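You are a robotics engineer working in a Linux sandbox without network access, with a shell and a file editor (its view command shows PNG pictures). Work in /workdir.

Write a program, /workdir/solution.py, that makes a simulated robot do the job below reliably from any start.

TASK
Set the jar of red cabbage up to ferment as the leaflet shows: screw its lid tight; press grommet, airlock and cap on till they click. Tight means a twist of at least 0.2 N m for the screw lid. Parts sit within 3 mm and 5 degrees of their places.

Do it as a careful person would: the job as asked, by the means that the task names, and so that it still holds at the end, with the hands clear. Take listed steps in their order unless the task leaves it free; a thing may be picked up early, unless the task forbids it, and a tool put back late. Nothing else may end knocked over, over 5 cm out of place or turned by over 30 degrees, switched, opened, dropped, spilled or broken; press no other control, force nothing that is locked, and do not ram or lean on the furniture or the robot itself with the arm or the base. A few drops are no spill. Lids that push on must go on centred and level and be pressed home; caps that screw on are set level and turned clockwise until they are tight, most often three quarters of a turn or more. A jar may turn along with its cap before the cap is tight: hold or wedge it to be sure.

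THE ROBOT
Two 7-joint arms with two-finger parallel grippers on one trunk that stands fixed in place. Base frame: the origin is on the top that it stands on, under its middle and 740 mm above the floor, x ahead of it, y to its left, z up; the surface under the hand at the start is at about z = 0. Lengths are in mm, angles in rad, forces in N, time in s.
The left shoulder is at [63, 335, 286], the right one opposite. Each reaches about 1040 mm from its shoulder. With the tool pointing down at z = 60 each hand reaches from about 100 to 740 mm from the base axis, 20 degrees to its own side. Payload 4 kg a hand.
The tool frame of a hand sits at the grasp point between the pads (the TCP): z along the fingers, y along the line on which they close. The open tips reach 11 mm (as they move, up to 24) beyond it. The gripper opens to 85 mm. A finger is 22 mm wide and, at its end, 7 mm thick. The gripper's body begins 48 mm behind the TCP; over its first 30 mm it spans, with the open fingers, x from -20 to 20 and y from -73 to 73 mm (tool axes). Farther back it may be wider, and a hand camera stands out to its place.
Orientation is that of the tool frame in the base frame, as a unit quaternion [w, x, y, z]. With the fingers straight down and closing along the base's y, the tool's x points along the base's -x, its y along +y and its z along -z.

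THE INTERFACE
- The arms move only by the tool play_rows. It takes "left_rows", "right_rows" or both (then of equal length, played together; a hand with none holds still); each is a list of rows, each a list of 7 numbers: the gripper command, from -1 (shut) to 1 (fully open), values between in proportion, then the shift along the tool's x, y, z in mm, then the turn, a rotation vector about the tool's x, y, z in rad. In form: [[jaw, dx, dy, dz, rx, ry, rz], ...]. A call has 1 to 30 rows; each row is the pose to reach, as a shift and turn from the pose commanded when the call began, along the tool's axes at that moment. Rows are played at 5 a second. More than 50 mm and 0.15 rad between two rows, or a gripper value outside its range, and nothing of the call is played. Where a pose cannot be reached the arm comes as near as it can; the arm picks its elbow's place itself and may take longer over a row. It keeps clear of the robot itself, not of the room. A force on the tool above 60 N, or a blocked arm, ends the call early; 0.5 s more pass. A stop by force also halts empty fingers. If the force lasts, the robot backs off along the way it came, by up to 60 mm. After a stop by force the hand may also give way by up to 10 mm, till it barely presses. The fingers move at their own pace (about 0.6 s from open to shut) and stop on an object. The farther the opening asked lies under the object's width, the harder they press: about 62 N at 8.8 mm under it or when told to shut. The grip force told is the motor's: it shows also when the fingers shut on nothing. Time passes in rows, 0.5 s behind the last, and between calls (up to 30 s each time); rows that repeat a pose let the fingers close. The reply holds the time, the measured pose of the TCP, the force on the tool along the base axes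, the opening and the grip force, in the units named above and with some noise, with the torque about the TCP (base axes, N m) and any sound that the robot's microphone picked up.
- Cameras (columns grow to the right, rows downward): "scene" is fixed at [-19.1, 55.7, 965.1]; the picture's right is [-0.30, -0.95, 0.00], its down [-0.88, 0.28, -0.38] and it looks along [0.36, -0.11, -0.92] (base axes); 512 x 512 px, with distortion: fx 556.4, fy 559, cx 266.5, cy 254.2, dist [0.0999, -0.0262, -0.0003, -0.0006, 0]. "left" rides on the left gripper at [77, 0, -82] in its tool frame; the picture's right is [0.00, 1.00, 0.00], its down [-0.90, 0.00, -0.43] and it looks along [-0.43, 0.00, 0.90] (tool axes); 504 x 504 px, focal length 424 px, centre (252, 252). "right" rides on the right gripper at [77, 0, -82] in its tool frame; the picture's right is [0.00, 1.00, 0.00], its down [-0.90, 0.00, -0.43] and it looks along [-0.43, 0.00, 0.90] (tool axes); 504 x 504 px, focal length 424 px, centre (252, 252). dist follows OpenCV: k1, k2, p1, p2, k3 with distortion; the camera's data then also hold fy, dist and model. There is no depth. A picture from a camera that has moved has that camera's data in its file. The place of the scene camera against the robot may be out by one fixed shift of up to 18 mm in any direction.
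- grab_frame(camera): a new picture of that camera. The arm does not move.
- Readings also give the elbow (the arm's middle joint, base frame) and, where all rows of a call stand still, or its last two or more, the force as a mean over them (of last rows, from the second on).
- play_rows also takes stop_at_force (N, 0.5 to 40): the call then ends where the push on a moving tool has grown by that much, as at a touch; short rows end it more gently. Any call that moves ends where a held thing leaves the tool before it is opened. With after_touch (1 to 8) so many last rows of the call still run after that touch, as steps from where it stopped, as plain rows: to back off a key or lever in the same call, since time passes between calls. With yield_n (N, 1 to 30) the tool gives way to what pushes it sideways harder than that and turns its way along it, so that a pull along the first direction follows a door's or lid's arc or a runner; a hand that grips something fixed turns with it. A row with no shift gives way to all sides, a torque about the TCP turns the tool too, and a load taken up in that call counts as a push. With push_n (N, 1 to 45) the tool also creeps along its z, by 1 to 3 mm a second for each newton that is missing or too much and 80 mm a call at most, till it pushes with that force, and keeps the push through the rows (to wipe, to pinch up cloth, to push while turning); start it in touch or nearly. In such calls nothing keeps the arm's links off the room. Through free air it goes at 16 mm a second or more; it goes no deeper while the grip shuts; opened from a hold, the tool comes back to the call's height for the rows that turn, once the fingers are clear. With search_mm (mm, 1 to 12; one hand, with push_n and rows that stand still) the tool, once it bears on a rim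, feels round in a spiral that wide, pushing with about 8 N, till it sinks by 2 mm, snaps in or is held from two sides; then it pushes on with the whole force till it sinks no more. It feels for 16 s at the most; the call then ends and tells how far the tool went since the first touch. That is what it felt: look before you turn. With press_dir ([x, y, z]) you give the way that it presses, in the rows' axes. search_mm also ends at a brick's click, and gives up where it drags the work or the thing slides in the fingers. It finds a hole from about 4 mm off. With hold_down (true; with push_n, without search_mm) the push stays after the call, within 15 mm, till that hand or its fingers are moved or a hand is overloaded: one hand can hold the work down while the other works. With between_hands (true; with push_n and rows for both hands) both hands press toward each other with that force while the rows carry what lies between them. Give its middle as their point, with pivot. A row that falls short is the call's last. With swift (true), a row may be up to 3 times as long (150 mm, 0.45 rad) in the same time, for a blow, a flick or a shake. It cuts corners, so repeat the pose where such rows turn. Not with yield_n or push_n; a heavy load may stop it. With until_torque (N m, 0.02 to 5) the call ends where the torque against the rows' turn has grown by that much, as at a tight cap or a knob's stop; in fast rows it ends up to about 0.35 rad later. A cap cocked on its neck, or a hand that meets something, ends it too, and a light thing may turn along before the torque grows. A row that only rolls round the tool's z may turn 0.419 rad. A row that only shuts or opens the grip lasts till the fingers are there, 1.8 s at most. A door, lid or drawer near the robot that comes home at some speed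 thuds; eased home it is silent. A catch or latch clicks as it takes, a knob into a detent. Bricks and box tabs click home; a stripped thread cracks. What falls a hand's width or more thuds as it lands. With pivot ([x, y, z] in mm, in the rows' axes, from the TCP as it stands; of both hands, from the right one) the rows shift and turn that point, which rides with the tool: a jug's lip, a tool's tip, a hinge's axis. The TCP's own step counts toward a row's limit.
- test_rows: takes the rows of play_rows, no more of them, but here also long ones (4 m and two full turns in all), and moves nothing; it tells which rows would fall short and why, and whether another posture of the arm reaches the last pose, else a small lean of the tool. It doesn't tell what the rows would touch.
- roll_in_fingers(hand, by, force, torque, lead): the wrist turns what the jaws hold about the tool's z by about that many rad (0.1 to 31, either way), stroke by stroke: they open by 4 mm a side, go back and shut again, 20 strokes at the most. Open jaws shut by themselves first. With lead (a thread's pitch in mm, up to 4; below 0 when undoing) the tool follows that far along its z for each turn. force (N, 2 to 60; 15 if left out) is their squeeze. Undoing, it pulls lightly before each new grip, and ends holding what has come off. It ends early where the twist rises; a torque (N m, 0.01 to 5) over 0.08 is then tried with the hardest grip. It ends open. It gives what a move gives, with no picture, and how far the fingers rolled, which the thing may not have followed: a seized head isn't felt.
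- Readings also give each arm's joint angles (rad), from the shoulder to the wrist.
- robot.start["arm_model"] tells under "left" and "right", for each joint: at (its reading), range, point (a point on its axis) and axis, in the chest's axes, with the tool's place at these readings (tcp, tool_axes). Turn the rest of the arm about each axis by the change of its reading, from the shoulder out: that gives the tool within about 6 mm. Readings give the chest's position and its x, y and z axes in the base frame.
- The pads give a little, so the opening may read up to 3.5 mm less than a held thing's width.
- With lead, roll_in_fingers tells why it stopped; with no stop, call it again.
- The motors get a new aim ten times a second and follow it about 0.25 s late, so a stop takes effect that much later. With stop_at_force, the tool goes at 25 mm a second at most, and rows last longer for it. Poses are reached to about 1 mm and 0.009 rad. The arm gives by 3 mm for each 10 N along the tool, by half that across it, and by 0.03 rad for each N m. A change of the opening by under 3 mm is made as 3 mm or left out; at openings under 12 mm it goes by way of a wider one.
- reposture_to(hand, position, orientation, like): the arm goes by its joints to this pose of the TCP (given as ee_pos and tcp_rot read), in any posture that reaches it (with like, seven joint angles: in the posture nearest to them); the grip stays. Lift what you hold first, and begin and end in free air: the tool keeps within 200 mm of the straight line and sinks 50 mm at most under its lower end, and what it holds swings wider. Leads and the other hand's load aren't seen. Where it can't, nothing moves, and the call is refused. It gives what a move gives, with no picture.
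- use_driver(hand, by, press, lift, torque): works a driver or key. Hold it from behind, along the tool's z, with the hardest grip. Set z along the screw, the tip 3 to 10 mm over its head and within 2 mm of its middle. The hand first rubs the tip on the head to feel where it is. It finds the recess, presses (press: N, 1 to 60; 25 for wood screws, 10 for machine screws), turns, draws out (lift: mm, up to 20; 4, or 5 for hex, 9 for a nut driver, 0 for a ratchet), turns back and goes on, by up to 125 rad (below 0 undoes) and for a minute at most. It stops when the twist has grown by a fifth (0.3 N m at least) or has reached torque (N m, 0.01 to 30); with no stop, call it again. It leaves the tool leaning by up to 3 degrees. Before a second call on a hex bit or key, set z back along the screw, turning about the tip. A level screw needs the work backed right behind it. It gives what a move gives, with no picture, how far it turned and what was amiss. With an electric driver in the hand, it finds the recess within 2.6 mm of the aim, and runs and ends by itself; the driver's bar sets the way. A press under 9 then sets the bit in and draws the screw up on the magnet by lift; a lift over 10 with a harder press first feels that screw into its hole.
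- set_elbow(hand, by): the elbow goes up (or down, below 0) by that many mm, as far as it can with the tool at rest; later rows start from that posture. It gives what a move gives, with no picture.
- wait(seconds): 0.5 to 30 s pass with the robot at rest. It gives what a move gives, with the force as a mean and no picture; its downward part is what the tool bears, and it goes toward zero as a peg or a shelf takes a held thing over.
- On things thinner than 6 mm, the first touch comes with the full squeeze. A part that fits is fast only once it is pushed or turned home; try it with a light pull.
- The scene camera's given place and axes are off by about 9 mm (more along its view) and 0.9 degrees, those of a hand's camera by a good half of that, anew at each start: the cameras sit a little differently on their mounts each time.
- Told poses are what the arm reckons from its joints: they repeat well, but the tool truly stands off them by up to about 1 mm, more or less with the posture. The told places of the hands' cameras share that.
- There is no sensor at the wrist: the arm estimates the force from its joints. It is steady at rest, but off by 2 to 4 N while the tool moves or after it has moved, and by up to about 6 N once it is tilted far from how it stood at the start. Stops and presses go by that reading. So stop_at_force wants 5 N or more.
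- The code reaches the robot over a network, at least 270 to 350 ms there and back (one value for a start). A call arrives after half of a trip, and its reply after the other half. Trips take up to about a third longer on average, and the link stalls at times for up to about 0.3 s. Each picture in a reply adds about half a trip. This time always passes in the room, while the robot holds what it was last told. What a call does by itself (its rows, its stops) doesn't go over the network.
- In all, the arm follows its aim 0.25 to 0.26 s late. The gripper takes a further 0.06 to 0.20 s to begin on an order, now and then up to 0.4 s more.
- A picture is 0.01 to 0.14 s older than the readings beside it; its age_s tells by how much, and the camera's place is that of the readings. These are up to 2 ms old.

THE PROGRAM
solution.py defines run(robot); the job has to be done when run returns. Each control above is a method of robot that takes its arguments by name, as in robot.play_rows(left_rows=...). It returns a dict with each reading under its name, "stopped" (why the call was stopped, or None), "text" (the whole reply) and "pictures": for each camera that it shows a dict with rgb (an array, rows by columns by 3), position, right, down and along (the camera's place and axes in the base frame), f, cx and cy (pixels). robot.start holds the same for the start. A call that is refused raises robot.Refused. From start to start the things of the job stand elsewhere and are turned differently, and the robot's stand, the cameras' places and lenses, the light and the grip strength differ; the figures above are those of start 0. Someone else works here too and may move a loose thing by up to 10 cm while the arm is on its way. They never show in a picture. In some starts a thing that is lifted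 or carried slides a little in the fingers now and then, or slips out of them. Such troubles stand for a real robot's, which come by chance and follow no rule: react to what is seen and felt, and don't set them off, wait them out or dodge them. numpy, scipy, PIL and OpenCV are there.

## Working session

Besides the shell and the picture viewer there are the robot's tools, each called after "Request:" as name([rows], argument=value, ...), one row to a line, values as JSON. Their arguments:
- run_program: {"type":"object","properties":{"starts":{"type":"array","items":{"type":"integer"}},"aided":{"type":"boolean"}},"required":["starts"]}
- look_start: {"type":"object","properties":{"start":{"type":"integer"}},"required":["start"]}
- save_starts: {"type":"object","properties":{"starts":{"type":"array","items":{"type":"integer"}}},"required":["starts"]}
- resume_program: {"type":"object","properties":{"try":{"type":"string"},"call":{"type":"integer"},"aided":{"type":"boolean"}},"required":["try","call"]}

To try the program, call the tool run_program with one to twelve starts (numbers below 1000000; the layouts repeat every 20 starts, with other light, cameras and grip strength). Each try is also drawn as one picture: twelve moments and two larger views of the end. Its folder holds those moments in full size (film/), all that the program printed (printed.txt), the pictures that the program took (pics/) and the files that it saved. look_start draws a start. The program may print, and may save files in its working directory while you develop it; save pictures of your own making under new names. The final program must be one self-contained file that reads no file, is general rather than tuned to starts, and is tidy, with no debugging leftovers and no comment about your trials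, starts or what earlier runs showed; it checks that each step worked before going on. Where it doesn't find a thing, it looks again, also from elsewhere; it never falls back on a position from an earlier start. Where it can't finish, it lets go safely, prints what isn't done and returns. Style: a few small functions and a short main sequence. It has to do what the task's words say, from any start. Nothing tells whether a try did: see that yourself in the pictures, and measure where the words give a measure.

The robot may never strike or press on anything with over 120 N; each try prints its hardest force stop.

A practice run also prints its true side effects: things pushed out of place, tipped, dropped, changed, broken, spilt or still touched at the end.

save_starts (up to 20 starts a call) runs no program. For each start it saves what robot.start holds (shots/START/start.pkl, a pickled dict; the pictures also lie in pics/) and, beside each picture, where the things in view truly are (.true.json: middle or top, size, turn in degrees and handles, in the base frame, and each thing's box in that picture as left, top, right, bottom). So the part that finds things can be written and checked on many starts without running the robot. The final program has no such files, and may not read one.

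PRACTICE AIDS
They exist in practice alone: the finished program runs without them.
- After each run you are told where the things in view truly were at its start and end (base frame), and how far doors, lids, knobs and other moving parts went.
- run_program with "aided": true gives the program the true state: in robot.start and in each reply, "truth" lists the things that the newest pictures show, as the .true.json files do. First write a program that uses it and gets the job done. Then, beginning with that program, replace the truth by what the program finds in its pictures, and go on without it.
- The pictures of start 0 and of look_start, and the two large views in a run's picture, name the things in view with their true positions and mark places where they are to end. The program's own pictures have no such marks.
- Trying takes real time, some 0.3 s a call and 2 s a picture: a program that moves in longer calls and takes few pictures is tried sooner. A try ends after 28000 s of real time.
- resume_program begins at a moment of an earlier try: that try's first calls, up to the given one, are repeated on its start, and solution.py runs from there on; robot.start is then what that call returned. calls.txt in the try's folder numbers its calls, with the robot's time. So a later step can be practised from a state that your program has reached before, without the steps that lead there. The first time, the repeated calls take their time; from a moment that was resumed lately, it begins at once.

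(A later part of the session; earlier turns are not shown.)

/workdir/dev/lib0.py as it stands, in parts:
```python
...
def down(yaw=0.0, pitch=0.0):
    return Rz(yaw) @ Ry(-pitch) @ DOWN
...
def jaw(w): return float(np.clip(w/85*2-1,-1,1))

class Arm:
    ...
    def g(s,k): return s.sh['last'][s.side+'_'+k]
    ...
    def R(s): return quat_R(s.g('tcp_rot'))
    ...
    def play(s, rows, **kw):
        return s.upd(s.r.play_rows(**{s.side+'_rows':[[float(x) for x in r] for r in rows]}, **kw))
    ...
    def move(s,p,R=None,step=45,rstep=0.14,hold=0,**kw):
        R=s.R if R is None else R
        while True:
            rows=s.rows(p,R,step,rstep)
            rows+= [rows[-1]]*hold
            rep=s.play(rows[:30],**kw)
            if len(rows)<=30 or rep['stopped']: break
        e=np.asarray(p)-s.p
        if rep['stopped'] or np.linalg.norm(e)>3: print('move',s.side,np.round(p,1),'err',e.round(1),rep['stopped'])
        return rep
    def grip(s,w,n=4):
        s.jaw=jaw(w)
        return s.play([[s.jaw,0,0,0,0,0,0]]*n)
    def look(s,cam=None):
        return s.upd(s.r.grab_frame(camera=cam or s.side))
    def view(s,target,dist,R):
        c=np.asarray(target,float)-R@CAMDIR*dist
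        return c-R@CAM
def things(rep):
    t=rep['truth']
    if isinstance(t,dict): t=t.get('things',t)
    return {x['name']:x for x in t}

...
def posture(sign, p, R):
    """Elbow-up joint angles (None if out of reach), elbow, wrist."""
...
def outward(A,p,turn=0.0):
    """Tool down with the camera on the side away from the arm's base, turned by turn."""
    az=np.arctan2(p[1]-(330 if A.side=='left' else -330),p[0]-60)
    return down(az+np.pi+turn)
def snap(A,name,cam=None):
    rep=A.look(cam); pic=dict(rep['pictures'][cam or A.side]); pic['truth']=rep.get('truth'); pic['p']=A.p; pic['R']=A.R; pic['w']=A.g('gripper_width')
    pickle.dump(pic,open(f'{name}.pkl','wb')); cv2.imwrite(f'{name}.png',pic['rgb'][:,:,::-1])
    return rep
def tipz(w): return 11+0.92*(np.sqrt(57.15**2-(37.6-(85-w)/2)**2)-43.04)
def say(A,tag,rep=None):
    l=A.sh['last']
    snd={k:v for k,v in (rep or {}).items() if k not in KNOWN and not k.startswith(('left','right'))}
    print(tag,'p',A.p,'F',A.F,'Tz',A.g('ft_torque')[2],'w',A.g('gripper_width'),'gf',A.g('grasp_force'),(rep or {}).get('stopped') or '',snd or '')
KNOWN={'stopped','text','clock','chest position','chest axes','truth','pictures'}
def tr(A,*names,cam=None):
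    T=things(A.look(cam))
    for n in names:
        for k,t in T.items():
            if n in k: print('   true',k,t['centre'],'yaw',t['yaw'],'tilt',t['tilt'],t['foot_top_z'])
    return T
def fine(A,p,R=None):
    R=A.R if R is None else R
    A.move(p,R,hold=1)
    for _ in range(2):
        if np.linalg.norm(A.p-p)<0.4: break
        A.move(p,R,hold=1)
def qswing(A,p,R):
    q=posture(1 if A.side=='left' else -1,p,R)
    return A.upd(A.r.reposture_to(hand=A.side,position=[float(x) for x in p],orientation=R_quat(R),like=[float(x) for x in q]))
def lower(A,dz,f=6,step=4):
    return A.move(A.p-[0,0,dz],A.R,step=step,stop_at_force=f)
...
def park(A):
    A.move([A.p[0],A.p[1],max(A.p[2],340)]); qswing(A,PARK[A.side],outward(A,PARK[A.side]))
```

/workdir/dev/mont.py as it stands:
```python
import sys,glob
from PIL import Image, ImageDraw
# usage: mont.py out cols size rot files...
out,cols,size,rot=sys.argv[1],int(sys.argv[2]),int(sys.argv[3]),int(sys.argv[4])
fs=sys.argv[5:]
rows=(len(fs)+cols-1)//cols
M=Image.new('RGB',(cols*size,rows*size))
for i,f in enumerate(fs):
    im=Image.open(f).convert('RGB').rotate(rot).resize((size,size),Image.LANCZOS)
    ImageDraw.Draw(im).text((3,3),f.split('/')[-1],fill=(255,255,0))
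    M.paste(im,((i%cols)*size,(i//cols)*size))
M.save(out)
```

View /workdir/tmp/m.png

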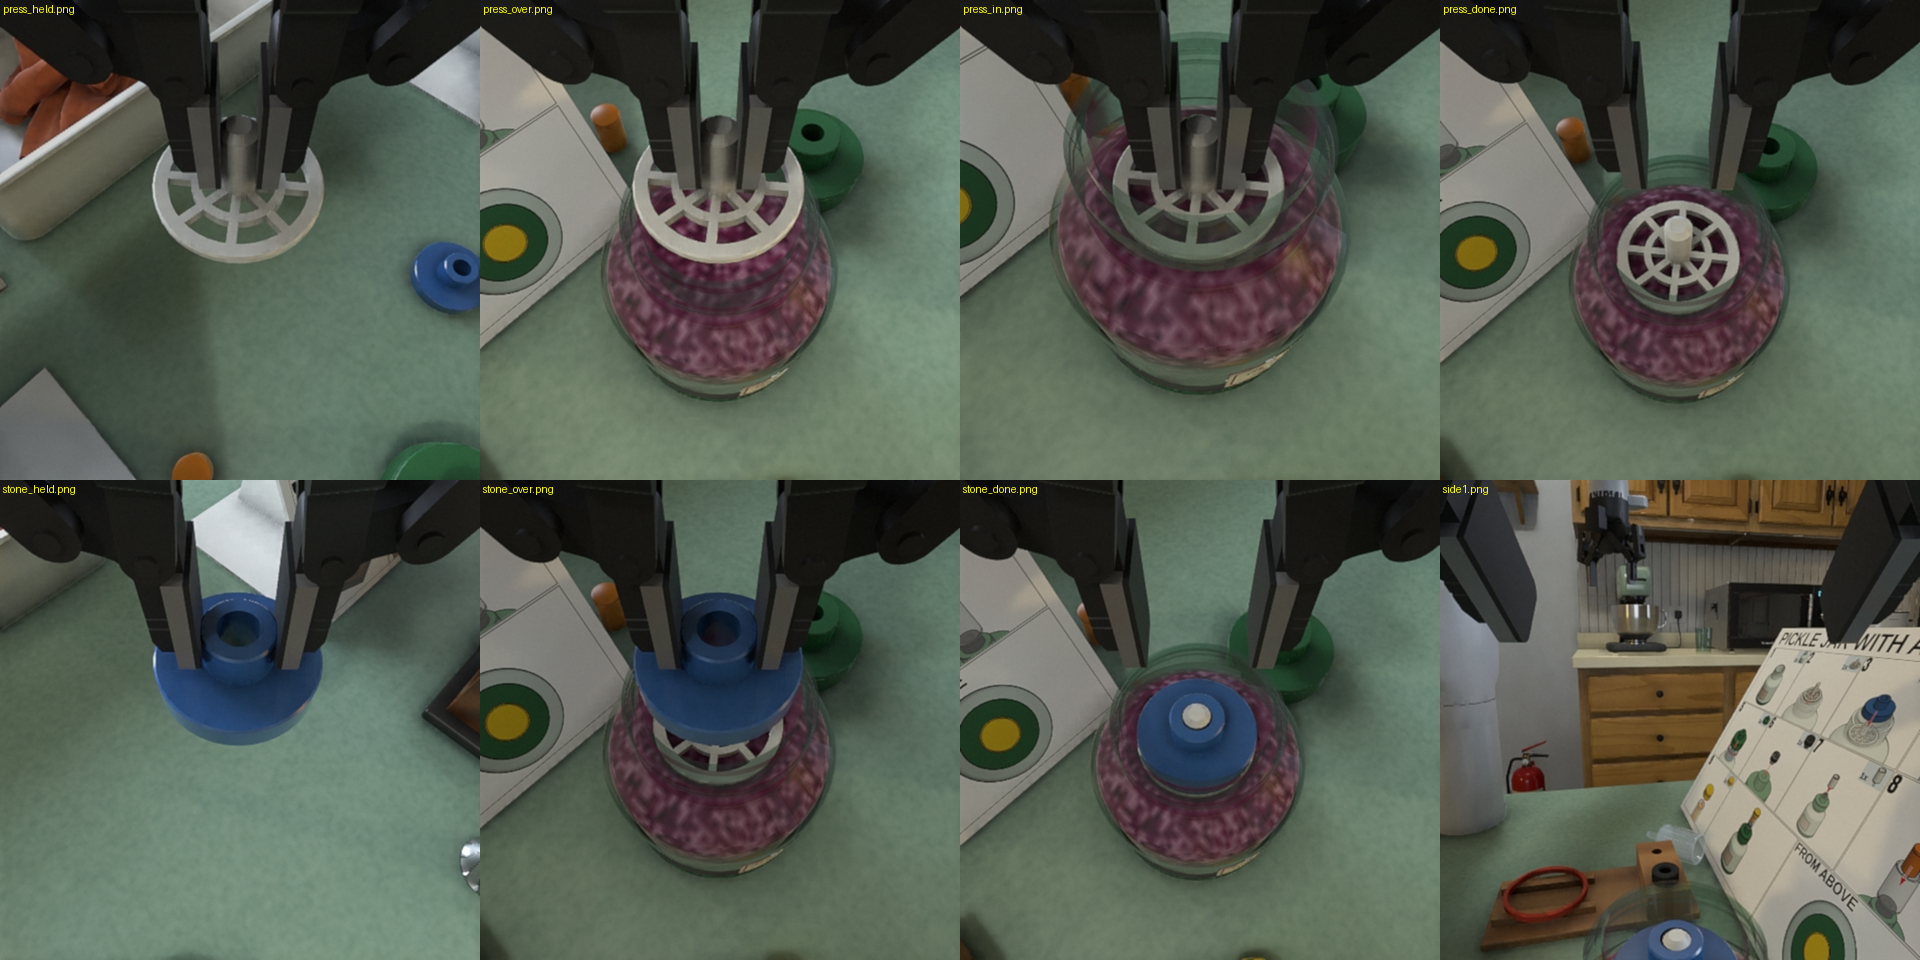

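```bash
cd /workdir
python3 - <<'E'
import re
s=open('/workdir/dev/lib0.py').read()
s=s.replace("if rep['stopped'] or np.linalg.norm(e)>3: print","if not kw and (rep['stopped'] or np.linalg.norm(e)>3): print")
s=s.replace("not k.startswith(('left','right'))","not k.startswith(('left','right','stopped'))").replace("(rep or {}).get('stopped') or ''","((rep or {}).get('stopped') or '')[:70]")
open('/workdir/dev/lib0.py','w').write(s)
E
cat > dev/e5.py <<'E'
def run(robot):
    sh={'last':dict(robot.start)}
    L=Arm(robot,'left',sh); R=Arm(robot,'right',sh)
    J=np.array([268,-102,70.]); g=np.array([186,112,17.0+tipz(75)])
    park(R)
    qswing(L,[g[0],g[1],320],down(1.57))
    L.move(g+[0,0,60]); fine(L,g); snap(L,'r0')
    rep=L.grip(79); say(L,'grip',rep)
    rep=L.grip(75); say(L,'grip',rep)
    L.move(g+[0,0,30]); snap(L,'r1'); tr(L,'ring')
    L.move([g[0],g[1],215])
    fine(L,np.array([J[0],J[1],g[2]+140])); snap(L,'r2'); tr(L,'ring')
    rep=lower(L,30,5,2); say(L,'down',rep); snap(L,'r3'); tr(L,'ring')
    rep=L.grip(85); say(L,'open',rep); L.move(L.p+[0,0,40]); snap(L,'r4'); tr(L,'ring','jar')
    Rv=down(-1.2,0.75); p=L.view(J+[0,0,65],175,Rv); print(p,posture(1,p,Rv))
    L.move(L.p+[0,0,100])
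    qswing(L,p+[0,0,100],Rv); L.move(p); snap(L,'r5')
E
cat dev/lib0.py dev/e5.py > solution.py
```

```text
(no output)
```

Request:
resume_program(try="runs/006_start0", call=43, aided=true)

```text
start 0: the program ran to its end; ended at 129 s after 30 calls; force stops 0; side effects: none; picture: runs/007_start0/film.png
truly, at the start (base frame, mm): jar of red cabbage middle [268.0, -102.0, 70.0], turned -90.0 degrees; press grid middle [478.0, -232.0, 16.0], turned 173.0 degrees; stoneware weight middle [384.0, -371.0, 13.0], turned 63.0 degrees; sealing ring middle [186.0, 112.0, 19.0], turned -90.0 degrees; float middle [430.0, -145.0, 17.0], turned -90.0 degrees; screw lid middle [301.0, -233.0, 22.0], turned -8.0 degrees; grommet middle [296.0, 86.0, 36.0], turned -90.0 degrees; airlock cup middle [321.0, 183.0, 18.0], turned 48.0 degrees; airlock cap middle [156.0, -37.0, 8.0], turned 179.0 degrees; leaflet middle [454.0, 94.0, 133.0], turned -90.0 degrees; new burr middle [220.0, -460.0, 41.0], turned -90.0 degrees; coffee mill middle [255.0, -590.0, 103.0], turned -90.0 degrees; leaflet middle [721.0, 80.0, 133.0], turned 90.0 degrees; drying rest middle [231.0, 113.0, 17.0], turned -90.0 degrees
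truly, at the end (base frame, mm): jar of red cabbage middle [268.0, -102.0, 70.0], turned -90.0 degrees; press grid middle [269.0, -102.0, 121.0], turned 173.0 degrees; stoneware weight middle [268.0, -101.0, 122.0], turned 62.0 degrees; sealing ring middle [187.0, 111.0, 19.0], turned -89.0 degrees; float middle [430.0, -145.0, 17.0], turned -90.0 degrees; screw lid middle [301.0, -233.0, 22.0], turned -8.0 degrees; airlock cap middle [156.0, -37.0, 8.0], turned 179.0 degrees; knurled nut middle [255.0, -590.0, 205.0], turned -90.0 degrees; copper hopper middle [255.0, -590.0, 144.0], turned -90.0 degrees; drying rest middle [231.0, 113.0, 17.0], turned -90.0 degrees; leaflet middle [454.0, 94.0, 133.0], turned -90.0 degrees; coffee mill middle [255.0, -590.0, 103.0], turned -90.0 degrees; grounds drawer middle [237.0, -590.0, 44.0], turned -90.0 degrees; new burr middle [220.0, -460.0, 41.0], turned -90.0 degrees; scrap tray middle [240.0, -755.0, 14.0], turned -90.0 degrees; leaflet middle [529.0, -740.0, 133.0], turned -90.0 degrees
grip p [186.1 111.6  31.4] F [1.4 2.1 0.1] Tz 0.0 w 79.2 gf 0.0  
grip p [186.1 111.6  31.4] F [1.4 2.2 0.1] Tz 0.0 w 75.3 gf 0.0  
   true sealing ring [187.0, 111.0, 19.0] yaw -89.0 tilt 0 [16.0, 23.0]
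   true sealing ring [187.0, 111.0, 19.0] yaw -89.0 tilt 0 [16.0, 23.0]
down p [ 268.3 -102.5  147.8] F [0.  1.3 0.7] Tz 0.07 w 75.6 gf 1.9 stopped in row 15 (left hand): the force on the tool changed by as muc 
   true sealing ring [187.0, 111.0, 19.0] yaw -89.0 tilt 0 [16.0, 23.0]
open p [ 268.  -102.4  147.7] F [ 0.   1.4 -1. ] Tz 0.06 w 85.2 gf 0.1  
   true sealing ring [187.0, 111.0, 19.0] yaw -89.0 tilt 0 [16.0, 23.0]
   true jar of red cabbage [268.0, -102.0, 70.0] yaw -90.0 tilt 0 [0.0, 140.0]
[249.66556558 -54.84105477 191.62339997] [ 1.0292324   0.18832475  0.          2.48870312 -2.73992501  0.30080908
 -0.25988528]
```

```bash
cd /workdir/runs/007_start0 && python3 -c "
from PIL import Image
a=Image.open('r0.png').rotate(180).resize((760,760),Image.LANCZOS)
b=Image.open('r5.png').rotate(180).crop((130,150,380,400)).resize((760,760),Image.LANCZOS)
M=Image.new('RGB',(1520,760));M.paste(a,(0,0));M.paste(b,(760,0));M.save('../../tmp/m.png')"; head -12 calls.txt | tr '\n' ';'; tail -32 calls.txt | head -12| tr '\n' ';'
```

```text
1 0.9 s play_rows;2 8.7 s reposture_to;3 13.9 s reposture_to;4 15.9 s play_rows;5 17.4 s play_rows;6 18.7 s play_rows;7 20.0 s play_rows;8 22.0 s play_rows;9 23.7 s play_rows;10 24.1 s grab_frame;11 26.6 s play_rows;12 27.8 s play_rows;42 68.5 s grab_frame;43 70.1 s play_rows;44 71.7 s play_rows;45 77.2 s reposture_to;46 83.0 s reposture_to;47 85.0 s play_rows;48 86.6 s play_rows;49 87.9 s play_rows;50 89.2 s play_rows;51 89.6 s grab_frame;52 91.7 s play_rows;53 93.8 s play_rows;
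```

View /workdir/tmp/m.png

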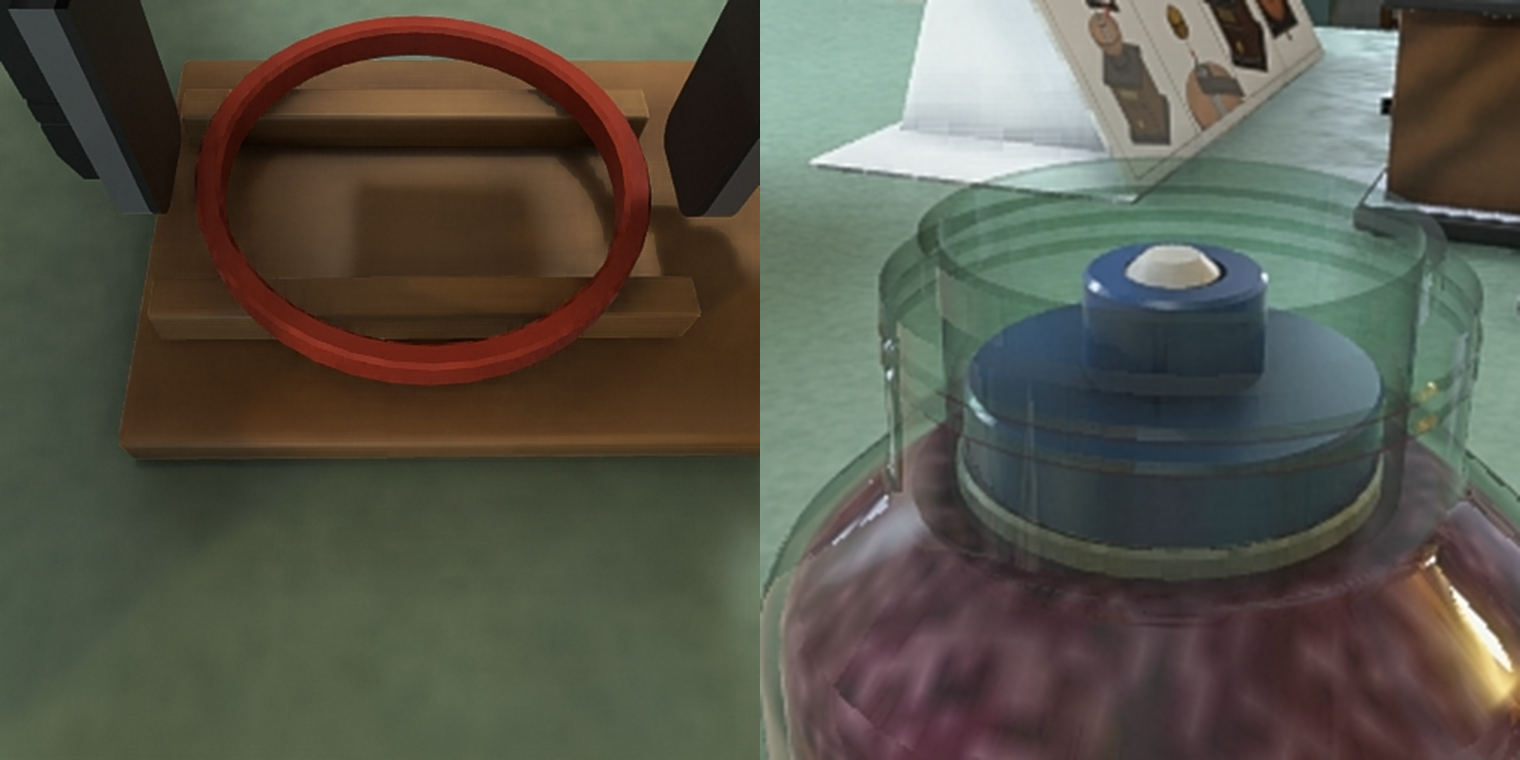

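```bash
cd /workdir && cat > dev/e5.py <<'E'
def run(robot):
    sh={'last':dict(robot.start)}
    L=Arm(robot,'left',sh); R=Arm(robot,'right',sh)
    J=np.array([268,-102,70.]); g=np.array([186,112,17.0+tipz(73)])
    fine(L,g)
    for w in (76,72.5):
        rep=L.grip(w); say(L,'grip',rep)
    snap(L,'r0')
    L.move(g+[0,0,30]); snap(L,'r1'); T=tr(L,'ring')
    if T['sealing ring']['centre'][2]<30:
        fine(L,g); rep=L.grip(69); say(L,'grip',rep); L.move(g+[0,0,30]); snap(L,'r1'); T=tr(L,'ring')
    L.move([g[0],g[1],215])
    fine(L,np.array([J[0],J[1],g[2]+140])); snap(L,'r2'); tr(L,'ring')
    rep=lower(L,30,5,2); say(L,'down',rep); snap(L,'r3'); tr(L,'ring')
    rep=L.grip(85); say(L,'open',rep); L.move(L.p+[0,0,40]); snap(L,'r4'); tr(L,'ring','jar')
    Rv=down(-1.2,0.75); p=L.view(J+[0,0,65],175,Rv)
    L.move(L.p+[0,0,100])
    qswing(L,p+[0,0,100],Rv); L.move(p); snap(L,'r5')
E
cat dev/lib0.py dev/e5.py > solution.py
```

```text
(no output)
```

Request:
resume_program(try="runs/007_start0", call=50, aided=true)

```text
start 0: the program ran to its end; ended at 139 s after 32 calls; force stops 0; side effects: none; picture: runs/008_start0/film.png
truly, at the start (base frame, mm): jar of red cabbage middle [268.0, -102.0, 70.0], turned -90.0 degrees; press grid middle [478.0, -232.0, 16.0], turned 173.0 degrees; stoneware weight middle [384.0, -371.0, 13.0], turned 63.0 degrees; sealing ring middle [186.0, 112.0, 19.0], turned -90.0 degrees; float middle [430.0, -145.0, 17.0], turned -90.0 degrees; screw lid middle [301.0, -233.0, 22.0], turned -8.0 degrees; grommet middle [296.0, 86.0, 36.0], turned -90.0 degrees; airlock cup middle [321.0, 183.0, 18.0], turned 48.0 degrees; airlock cap middle [156.0, -37.0, 8.0], turned 179.0 degrees; leaflet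 middle [454.0, 94.0, 133.0], turned -90.0 degrees; new burr middle [220.0, -460.0, 41.0], turned -90.0 degrees; coffee mill middle [255.0, -590.0, 103.0], turned -90.0 degrees; leaflet middle [721.0, 80.0, 133.0], turned 90.0 degrees; drying rest middle [231.0, 113.0, 17.0], turned -90.0 degrees
truly, at the end (base frame, mm): jar of red cabbage middle [268.0, -102.0, 70.0], turned -90.0 degrees; press grid middle [269.0, -102.0, 121.0], turned 173.0 degrees; stoneware weight middle [268.0, -101.0, 122.0], turned 62.0 degrees; sealing ring middle [186.0, 112.0, 19.0], turned -89.0 degrees; float middle [430.0, -145.0, 17.0], turned -90.0 degrees; screw lid middle [301.0, -233.0, 22.0], turned -8.0 degrees; airlock cap middle [156.0, -37.0, 8.0], turned 179.0 degrees; knurled nut middle [255.0, -590.0, 205.0], turned -90.0 degrees; copper hopper middle [255.0, -590.0, 144.0], turned -90.0 degrees; drying rest middle [231.0, 112.0, 17.0], turned -89.0 degrees; leaflet middle [454.0, 94.0, 133.0], turned -90.0 degrees; coffee mill middle [255.0, -590.0, 103.0], turned -90.0 degrees; grounds drawer middle [237.0, -590.0, 44.0], turned -90.0 degrees; new burr middle [220.0, -460.0, 41.0], turned -90.0 degrees; scrap tray middle [240.0, -755.0, 14.0], turned -90.0 degrees; leaflet middle [529.0, -740.0, 133.0], turned -90.0 degrees
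grip p [186.  111.8  32.2] F [-0.3  1.9 -0.4] Tz 0.02 w 76.5 gf 0.1  
grip p [186.  111.8  32.2] F [-0.2  1.8 -0.5] Tz 0.01 w 72.9 gf 0.5  
   true sealing ring [186.0, 113.0, 19.0] yaw -89.0 tilt 0 [16.0, 23.0]
move left [186.  112.   32.2] err [-0.7 -0.6 -4.8] None
move left [186.  112.   32.2] err [-0.5 -0.2 -4.4] None
move left [186.  112.   32.2] err [-0.5 -0.1 -3.8] None
grip p [186.9 111.5  37.3] F [ 3.2  6.9 42.6] Tz 0.01 w 72.9 gf 20.6  
move left [186.  112.   62.2] err [ 1.8 -0.2 15. ] stopped in row 1 (left hand): the held thing left the tool; the commanded pose is now the measured one
   true sealing ring [186.0, 112.0, 19.0] yaw -89.0 tilt 0 [16.0, 23.0]
   true sealing ring [186.0, 112.0, 19.0] yaw -89.0 tilt 0 [16.0, 23.0]
down p [ 267.8 -101.8  150.6] F [-0.9  1.5  0.1] Tz -0.09 w 69.3 gf 0.6 stopped in row 13 (left hand): the force on the tool changed by as muc 
   true sealing ring [186.0, 112.0, 19.0] yaw -89.0 tilt 0 [16.0, 23.0]
open p [ 267.9 -101.8  150.6] F [-0.7  1.6 -0.7] Tz -0.1 w 85.2 gf 0.1  
   true sealing ring [186.0, 112.0, 19.0] yaw -89.0 tilt 0 [16.0, 23.0]
   true jar of red cabbage [268.0, -102.0, 70.0] yaw -90.0 tilt 0 [0.0, 140.0]
```

```bash
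cd /workdir/runs/008_start0 && python3 ../../dev/mont.py ../../tmp/m.png 3 560 180 r?.png
```

```text
(no output)
```

View /workdir/tmp/m.png

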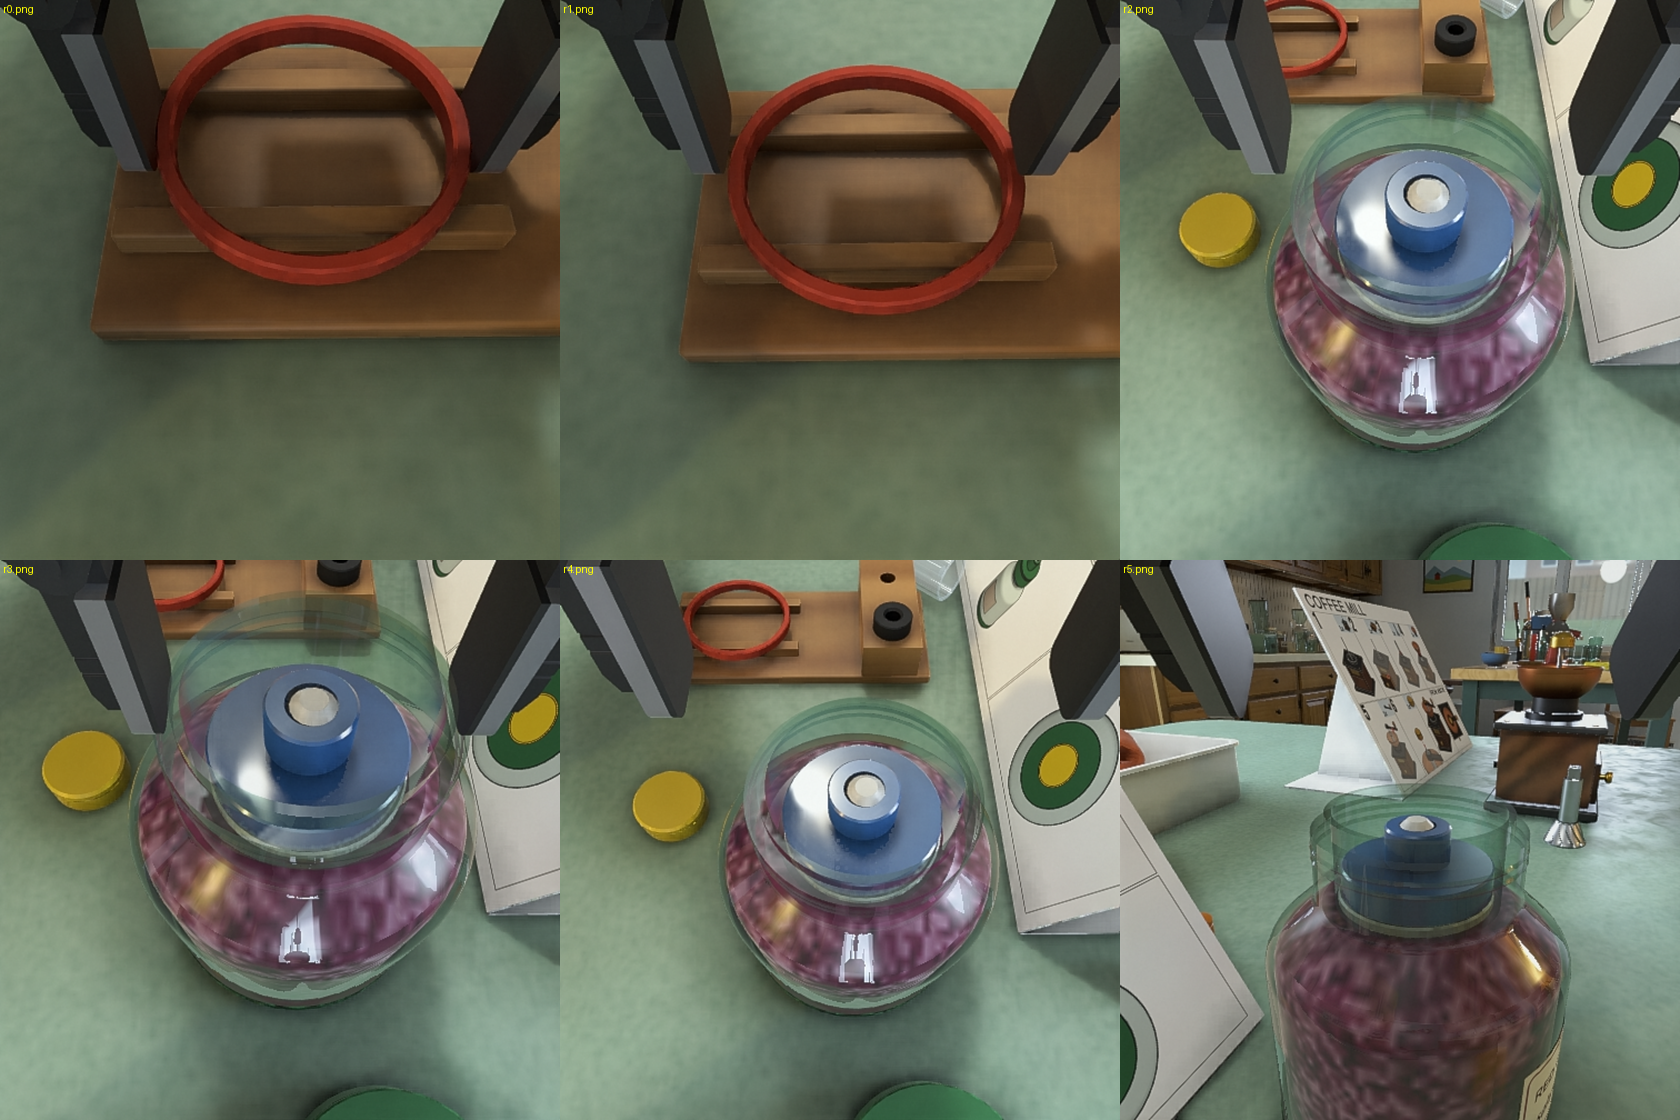

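```bash
cd /workdir && cat > dev/e5.py <<'E'
def run(robot):
    sh={'last':dict(robot.start)}
    L=Arm(robot,'left',sh); R=Arm(robot,'right',sh)
    J=np.array([268,-102,70.]); off=np.array([-36,0,0]); g=np.array([186,112,19.0+tipz(5)])+off
    L.move(L.p+[0,0,30]); L.grip(18)
    L.move(g+[0,0,20]);fine(L,g)
    rep=L.grip(0); say(L,'grip',rep)
    snap(L,'r0'); tr(L,'ring')
    L.move(g+[0,0,30]); snap(L,'r1'); T=tr(L,'ring')
    L.move([g[0],g[1],215])
    fine(L,np.array([J[0],J[1],g[2]+140])+off); snap(L,'r2'); tr(L,'ring')
    rep=lower(L,30,5,2); say(L,'down',rep); snap(L,'r3'); tr(L,'ring')
    rep=L.grip(14); say(L,'open',rep); L.move(L.p+[0,0,40]); L.grip(85); snap(L,'r4'); tr(L,'ring','jar')
    Rv=down(-1.2,0.75); p=L.view(J+[0,0,65],175,Rv)
    L.move(L.p+[0,0,100])
    qswing(L,p+[0,0,100],Rv); L.move(p); snap(L,'r5')
E
cat dev/lib0.py dev/e5.py > solution.py
```

```text
(no output)
```

Request:
resume_program(try="runs/007_start0", call=50, aided=true)

```text
start 0: the program ran to its end; ended at 137 s after 30 calls; force stops 0; side effects: none; picture: runs/009_start0/film.png
truly, at the start (base frame, mm): jar of red cabbage middle [268.0, -102.0, 70.0], turned -90.0 degrees; press grid middle [478.0, -232.0, 16.0], turned 173.0 degrees; stoneware weight middle [384.0, -371.0, 13.0], turned 63.0 degrees; sealing ring middle [186.0, 112.0, 19.0], turned -90.0 degrees; float middle [430.0, -145.0, 17.0], turned -90.0 degrees; screw lid middle [301.0, -233.0, 22.0], turned -8.0 degrees; grommet middle [296.0, 86.0, 36.0], turned -90.0 degrees; airlock cup middle [321.0, 183.0, 18.0], turned 48.0 degrees; airlock cap middle [156.0, -37.0, 8.0], turned 179.0 degrees; leaflet middle [454.0, 94.0, 133.0], turned -90.0 degrees; new burr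 middle [220.0, -460.0, 41.0], turned -90.0 degrees; coffee mill middle [255.0, -590.0, 103.0], turned -90.0 degrees; leaflet middle [721.0, 80.0, 133.0], turned 90.0 degrees; drying rest middle [231.0, 113.0, 17.0], turned -90.0 degrees
truly, at the end (base frame, mm): jar of red cabbage middle [268.0, -102.0, 70.0], turned -90.0 degrees; press grid middle [269.0, -102.0, 121.0], turned 173.0 degrees; stoneware weight middle [268.0, -101.0, 122.0], turned 62.0 degrees; sealing ring middle [267.0, -102.0, 137.0], turned -91.0 degrees; float middle [430.0, -145.0, 17.0], turned -90.0 degrees; screw lid middle [301.0, -233.0, 22.0], turned -8.0 degrees; airlock cap middle [156.0, -37.0, 8.0], turned 179.0 degrees; knurled nut middle [255.0, -590.0, 205.0], turned -90.0 degrees; copper hopper middle [255.0, -590.0, 144.0], turned -90.0 degrees; drying rest middle [231.0, 113.0, 17.0], turned -90.0 degrees; leaflet middle [454.0, 94.0, 133.0], turned -90.0 degrees; coffee mill middle [255.0, -590.0, 103.0], turned -90.0 degrees; grounds drawer middle [237.0, -590.0, 44.0], turned -90.0 degrees; new burr middle [220.0, -460.0, 41.0], turned -90.0 degrees; scrap tray middle [240.0, -755.0, 14.0], turned -90.0 degrees; leaflet middle [529.0, -740.0, 133.0], turned -90.0 degrees
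grip p [150.  111.7  41.7] F [ 0.5  2.7 -0.5] Tz 0.26 w 5.7 gf 59.5  
   true sealing ring [185.0, 111.0, 20.0] yaw -91.0 tilt 0 [16.0, 23.0]
   true sealing ring [185.0, 112.0, 52.0] yaw -91.0 tilt 0 [48.0, 55.0]
   true sealing ring [267.0, -102.0, 160.0] yaw -91.0 tilt 0 [157.0, 164.0]
down p [ 232.2 -101.9  164.1] F [0.4 3.3 0.8] Tz 0.11 w 5.7 gf 59.5 stopped in row 12 (left hand): the force on the tool changed by as muc 
   true sealing ring [267.0, -102.0, 142.0] yaw -91.0 tilt 0 [139.0, 146.0]
open p [ 232.2 -102.   164. ] F [ 0.4  3.  -0.3] Tz 0.04 w 14.1 gf 0.1  
   true sealing ring [267.0, -102.0, 137.0] yaw -91.0 tilt 0 [134.0, 141.0]
   true jar of red cabbage [268.0, -102.0, 70.0] yaw -90.0 tilt 0 [0.0, 140.0]
```

```bash
cd /workdir/runs/009_start0 && python3 ../../dev/mont.py ../../tmp/m.png 3 560 180 r?.png; tail -1 calls.txt
```

```text
80 136.6 s grab_frame
```

View /workdir/tmp/m.png

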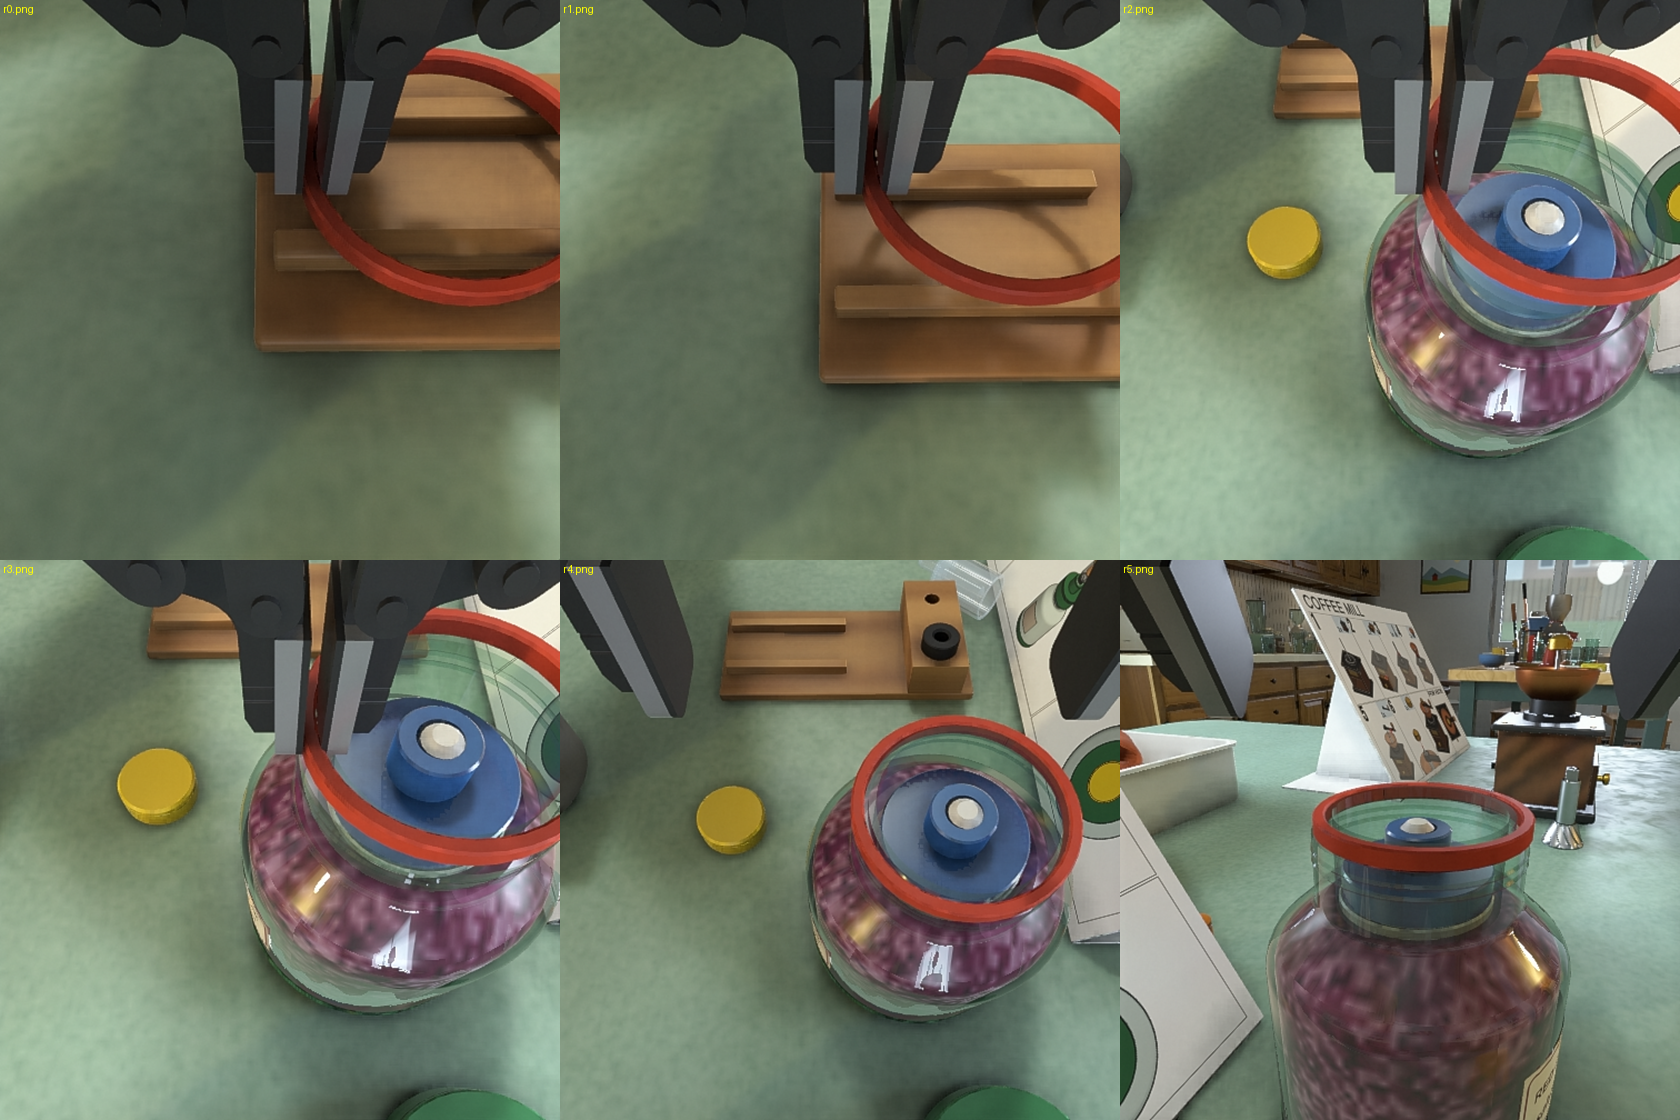

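```bash
cd /workdir
cat > dev/e6.py <<'E'
def run(robot):
    sh={'last':dict(robot.start)}
    L=Arm(robot,'left',sh); R=Arm(robot,'right',sh)
    J=np.array([268,-102,70.]); g=np.array([301,-233,28+tipz(40)])
    park(L)
    qswing(R,[g[0],g[1],320],outward(R,g,2.4)); R.jaw=jaw(62)
    R.move(g+[0,0,50]);fine(R,g)
    rep=R.grip(32); say(R,'grip',rep)
    R.move([g[0],g[1],230]); snap(R,'r0'); tr(R,'lid')
    p=np.array([J[0],J[1],g[2]+155])
    qswing(R,p+[0,0,20],outward(R,p,2.8)); fine(R,p); snap(R,'r1'); tr(R,'lid')
    rep=lower(R,45,6,3); say(R,'down',rep); snap(R,'r2'); tr(R,'lid')
    for i in range(7):
        rep=R.play([[R.jaw,0,0,0,0,0,0.16*k] for k in range(1,6)],push_n=8,until_torque=0.3)
        say(R,'turn q7=%.2f'%R.g('joint angles')[6],rep)
        T=things(R.look()); print('    ',[(T[n]['centre'],T[n]['yaw'],T[n]['tilt']) for n in ('screw lid','jar of red cabbage')])
        if rep['stopped']: break
    print(rep['text'][:300])
    snap(R,'r3')
E
cat dev/lib0.py dev/e6.py > solution.py
```

```text
(no output)
```

Request:
resume_program(try="runs/009_start0", call=80, aided=true)

```text
start 0: the program ran to its end; ended at 201 s after 35 calls; force stops 0; side effects: pickle lid is still touched; picture: runs/010_start0/film.png
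truly, at the start (base frame, mm): jar of red cabbage middle [268.0, -102.0, 70.0], turned -90.0 degrees; press grid middle [478.0, -232.0, 16.0], turned 173.0 degrees; stoneware weight middle [384.0, -371.0, 13.0], turned 63.0 degrees; sealing ring middle [186.0, 112.0, 19.0], turned -90.0 degrees; float middle [430.0, -145.0, 17.0], turned -90.0 degrees; screw lid middle [301.0, -233.0, 22.0], turned -8.0 degrees; grommet middle [296.0, 86.0, 36.0], turned -90.0 degrees; airlock cup middle [321.0, 183.0, 18.0], turned 48.0 degrees; airlock cap middle [156.0, -37.0, 8.0], turned 179.0 degrees; leaflet middle [454.0, 94.0, 133.0], turned -90.0 degrees; new burr middle [220.0, -460.0, 41.0], turned -90.0 degrees; coffee mill middle [255.0, -590.0, 103.0], turned -90.0 degrees; leaflet middle [721.0, 80.0, 133.0], turned 90.0 degrees; drying rest middle [231.0, 113.0, 17.0], turned -90.0 degrees
truly, at the end (base frame, mm): jar of red cabbage middle [268.0, -102.0, 70.0], turned -90.0 degrees; press grid middle [269.0, -102.0, 121.0], turned 173.0 degrees; stoneware weight middle [268.0, -102.0, 122.0], turned 62.0 degrees; sealing ring middle [267.0, -103.0, 137.0], turned -91.0 degrees; float middle [430.0, -145.0, 17.0], turned -90.0 degrees; screw lid middle [268.0, -102.0, 145.0], turned 81.0 degrees; grommet middle [296.0, 86.0, 36.0], turned -90.0 degrees; airlock cup middle [321.0, 183.0, 18.0], turned 48.0 degrees; airlock cap middle [156.0, -37.0, 8.0], turned 179.0 degrees; drying rest middle [231.0, 113.0, 17.0], turned -90.0 degrees; leaflet middle [454.0, 94.0, 133.0], turned -90.0 degrees; new burr middle [220.0, -460.0, 41.0], turned -90.0 degrees
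grip p [ 300.5 -232.8   50.7] F [-1.8 -1.3  4.1] Tz -0.14 w 38.7 gf 35.9  
   true screw lid [302.0, -233.0, 201.0] yaw -8.0 tilt 0 [179.0, 223.0]
   true screw lid [268.0, -103.0, 176.0] yaw 41.0 tilt 0 [154.0, 198.0]
down p [ 266.9 -102.2  177.1] F [-1.4  0.1  2.5] Tz -0.16 w 38.7 gf 36.4 stopped in row 11 (right hand): the force on the tool changed by as mu 
   true screw lid [268.0, -102.0, 148.0] yaw 41.0 tilt 0 [126.0, 170.0]
turn q7=2.01 p [ 267.1 -102.   176.6] F [-4.5  0.1  6.7] Tz 0.01 w 38.7 gf 36.5  
     [([268.0, -102.0, 148.0], -5.0, 0), ([268.0, -102.0, 70.0], -90.0, 0)]
turn q7=1.23 p [ 267.4 -102.   176.1] F [-3.8 -1.2  7. ] Tz 0.06 w 38.7 gf 35.9  
     [([268.0, -102.0, 147.0], -51.0, 0), ([268.0, -102.0, 70.0], -90.0, 0)]
turn q7=0.47 p [ 267.5 -102.   175.6] F [-1.9 -1.7  6.9] Tz 0.06 w 38.7 gf 36.1  
     [([268.0, -102.0, 147.0], -96.0, 0), ([268.0, -102.0, 70.0], -90.0, 0)]
turn q7=-0.29 p [ 267.3 -102.1  175.2] F [-1.8 -1.1  6.2] Tz -0.05 w 38.7 gf 36.1  
     [([268.0, -102.0, 146.0], -142.0, 0), ([268.0, -102.0, 70.0], -90.0, 0)]
turn q7=-1.06 p [ 267.3 -102.3  174.7] F [-3.1 -1.2  5.1] Tz 0.01 w 38.7 gf 35.9  
     [([268.0, -102.0, 146.0], 172.0, 0), ([268.0, -102.0, 70.0], -90.0, 0)]
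turn q7=-1.82 p [ 267.4 -102.2  173.8] F [-3.3  0.   5.9] Tz 0.0 w 38.7 gf 36.4  
     [([268.0, -102.0, 145.0], 126.0, 0), ([268.0, -102.0, 70.0], -90.0, 0)]
turn q7=-2.57 p [ 267.3 -102.5  173.5] F [-2.2 -0.3  6.4] Tz 0.04 w 38.7 gf 36.1  
     [([268.0, -102.0, 145.0], 81.0, 0), ([268.0, -102.0, 70.0], -90.0, 0)]
clock: 199.2
left_ee_pos: [280.3, 600.1, 359.6]
left_tcp_rot: [0.0, 0.902, 0.431, 0.001]
left_contact_force: [1.3, -0.6, -1.5]
left_ft_torque: [0.21, 0.1, 0.13]
left_gripper_width: 85.2
left_grasp_force: 0.0
left_joint angles: [-0.873, 0.086, 0.021, 1.6, -0.003, 1.456, 0.003]
left_elbow: [78.9, 361.
```

```bash
cd /workdir && cat > dev/e7.py <<'E'
def run(robot):
    sh={'last':dict(robot.start)}
    L=Arm(robot,'left',sh); R=Arm(robot,'right',sh)
    J=np.array([268,-102,70.])
    def st():
        T=things(R.look()); print('    ',[(T[n]['centre'],T[n]['yaw'],T[n]['tilt']) for n in ('screw lid','jar of red cabbage')])
    R.grip(52)
    for i in range(4): R.play([[R.jaw,0,0,0,0,0,-0.33*k] for k in range(1,4)])
    say(R,'back %s'%R.g('joint angles'))
    rep=R.grip(30); say(R,'grip',rep)
    for i in range(6):
        rep=R.play([[R.jaw,0,0,0,0,0,0.1*k] for k in range(1,7)],push_n=8,until_torque=0.5)
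        say(R,'turn q7=%.2f'%R.g('joint angles')[6],rep); st()
        if rep['stopped']: print(rep['stopped']); break
    for i in range(5):
        rep=R.play([[R.jaw,0,0,0,0,0,0.02*k] for k in (1,2,2,2)])
        say(R,'more q7=%.3f'%R.g('joint angles')[6],rep); st()
        if R.g('ft_torque')[2]>0.7: break
    rep=R.grip(52); say(R,'open',rep); R.move(R.p+[0,0,50]); R.grip(85); snap(R,'r3'); tr(R,'lid','jar')
E
cat dev/lib0.py dev/e7.py > solution.py; tail -1 runs/010_start0/calls.txt
```

```text
115 200.2 s grab_frame
```

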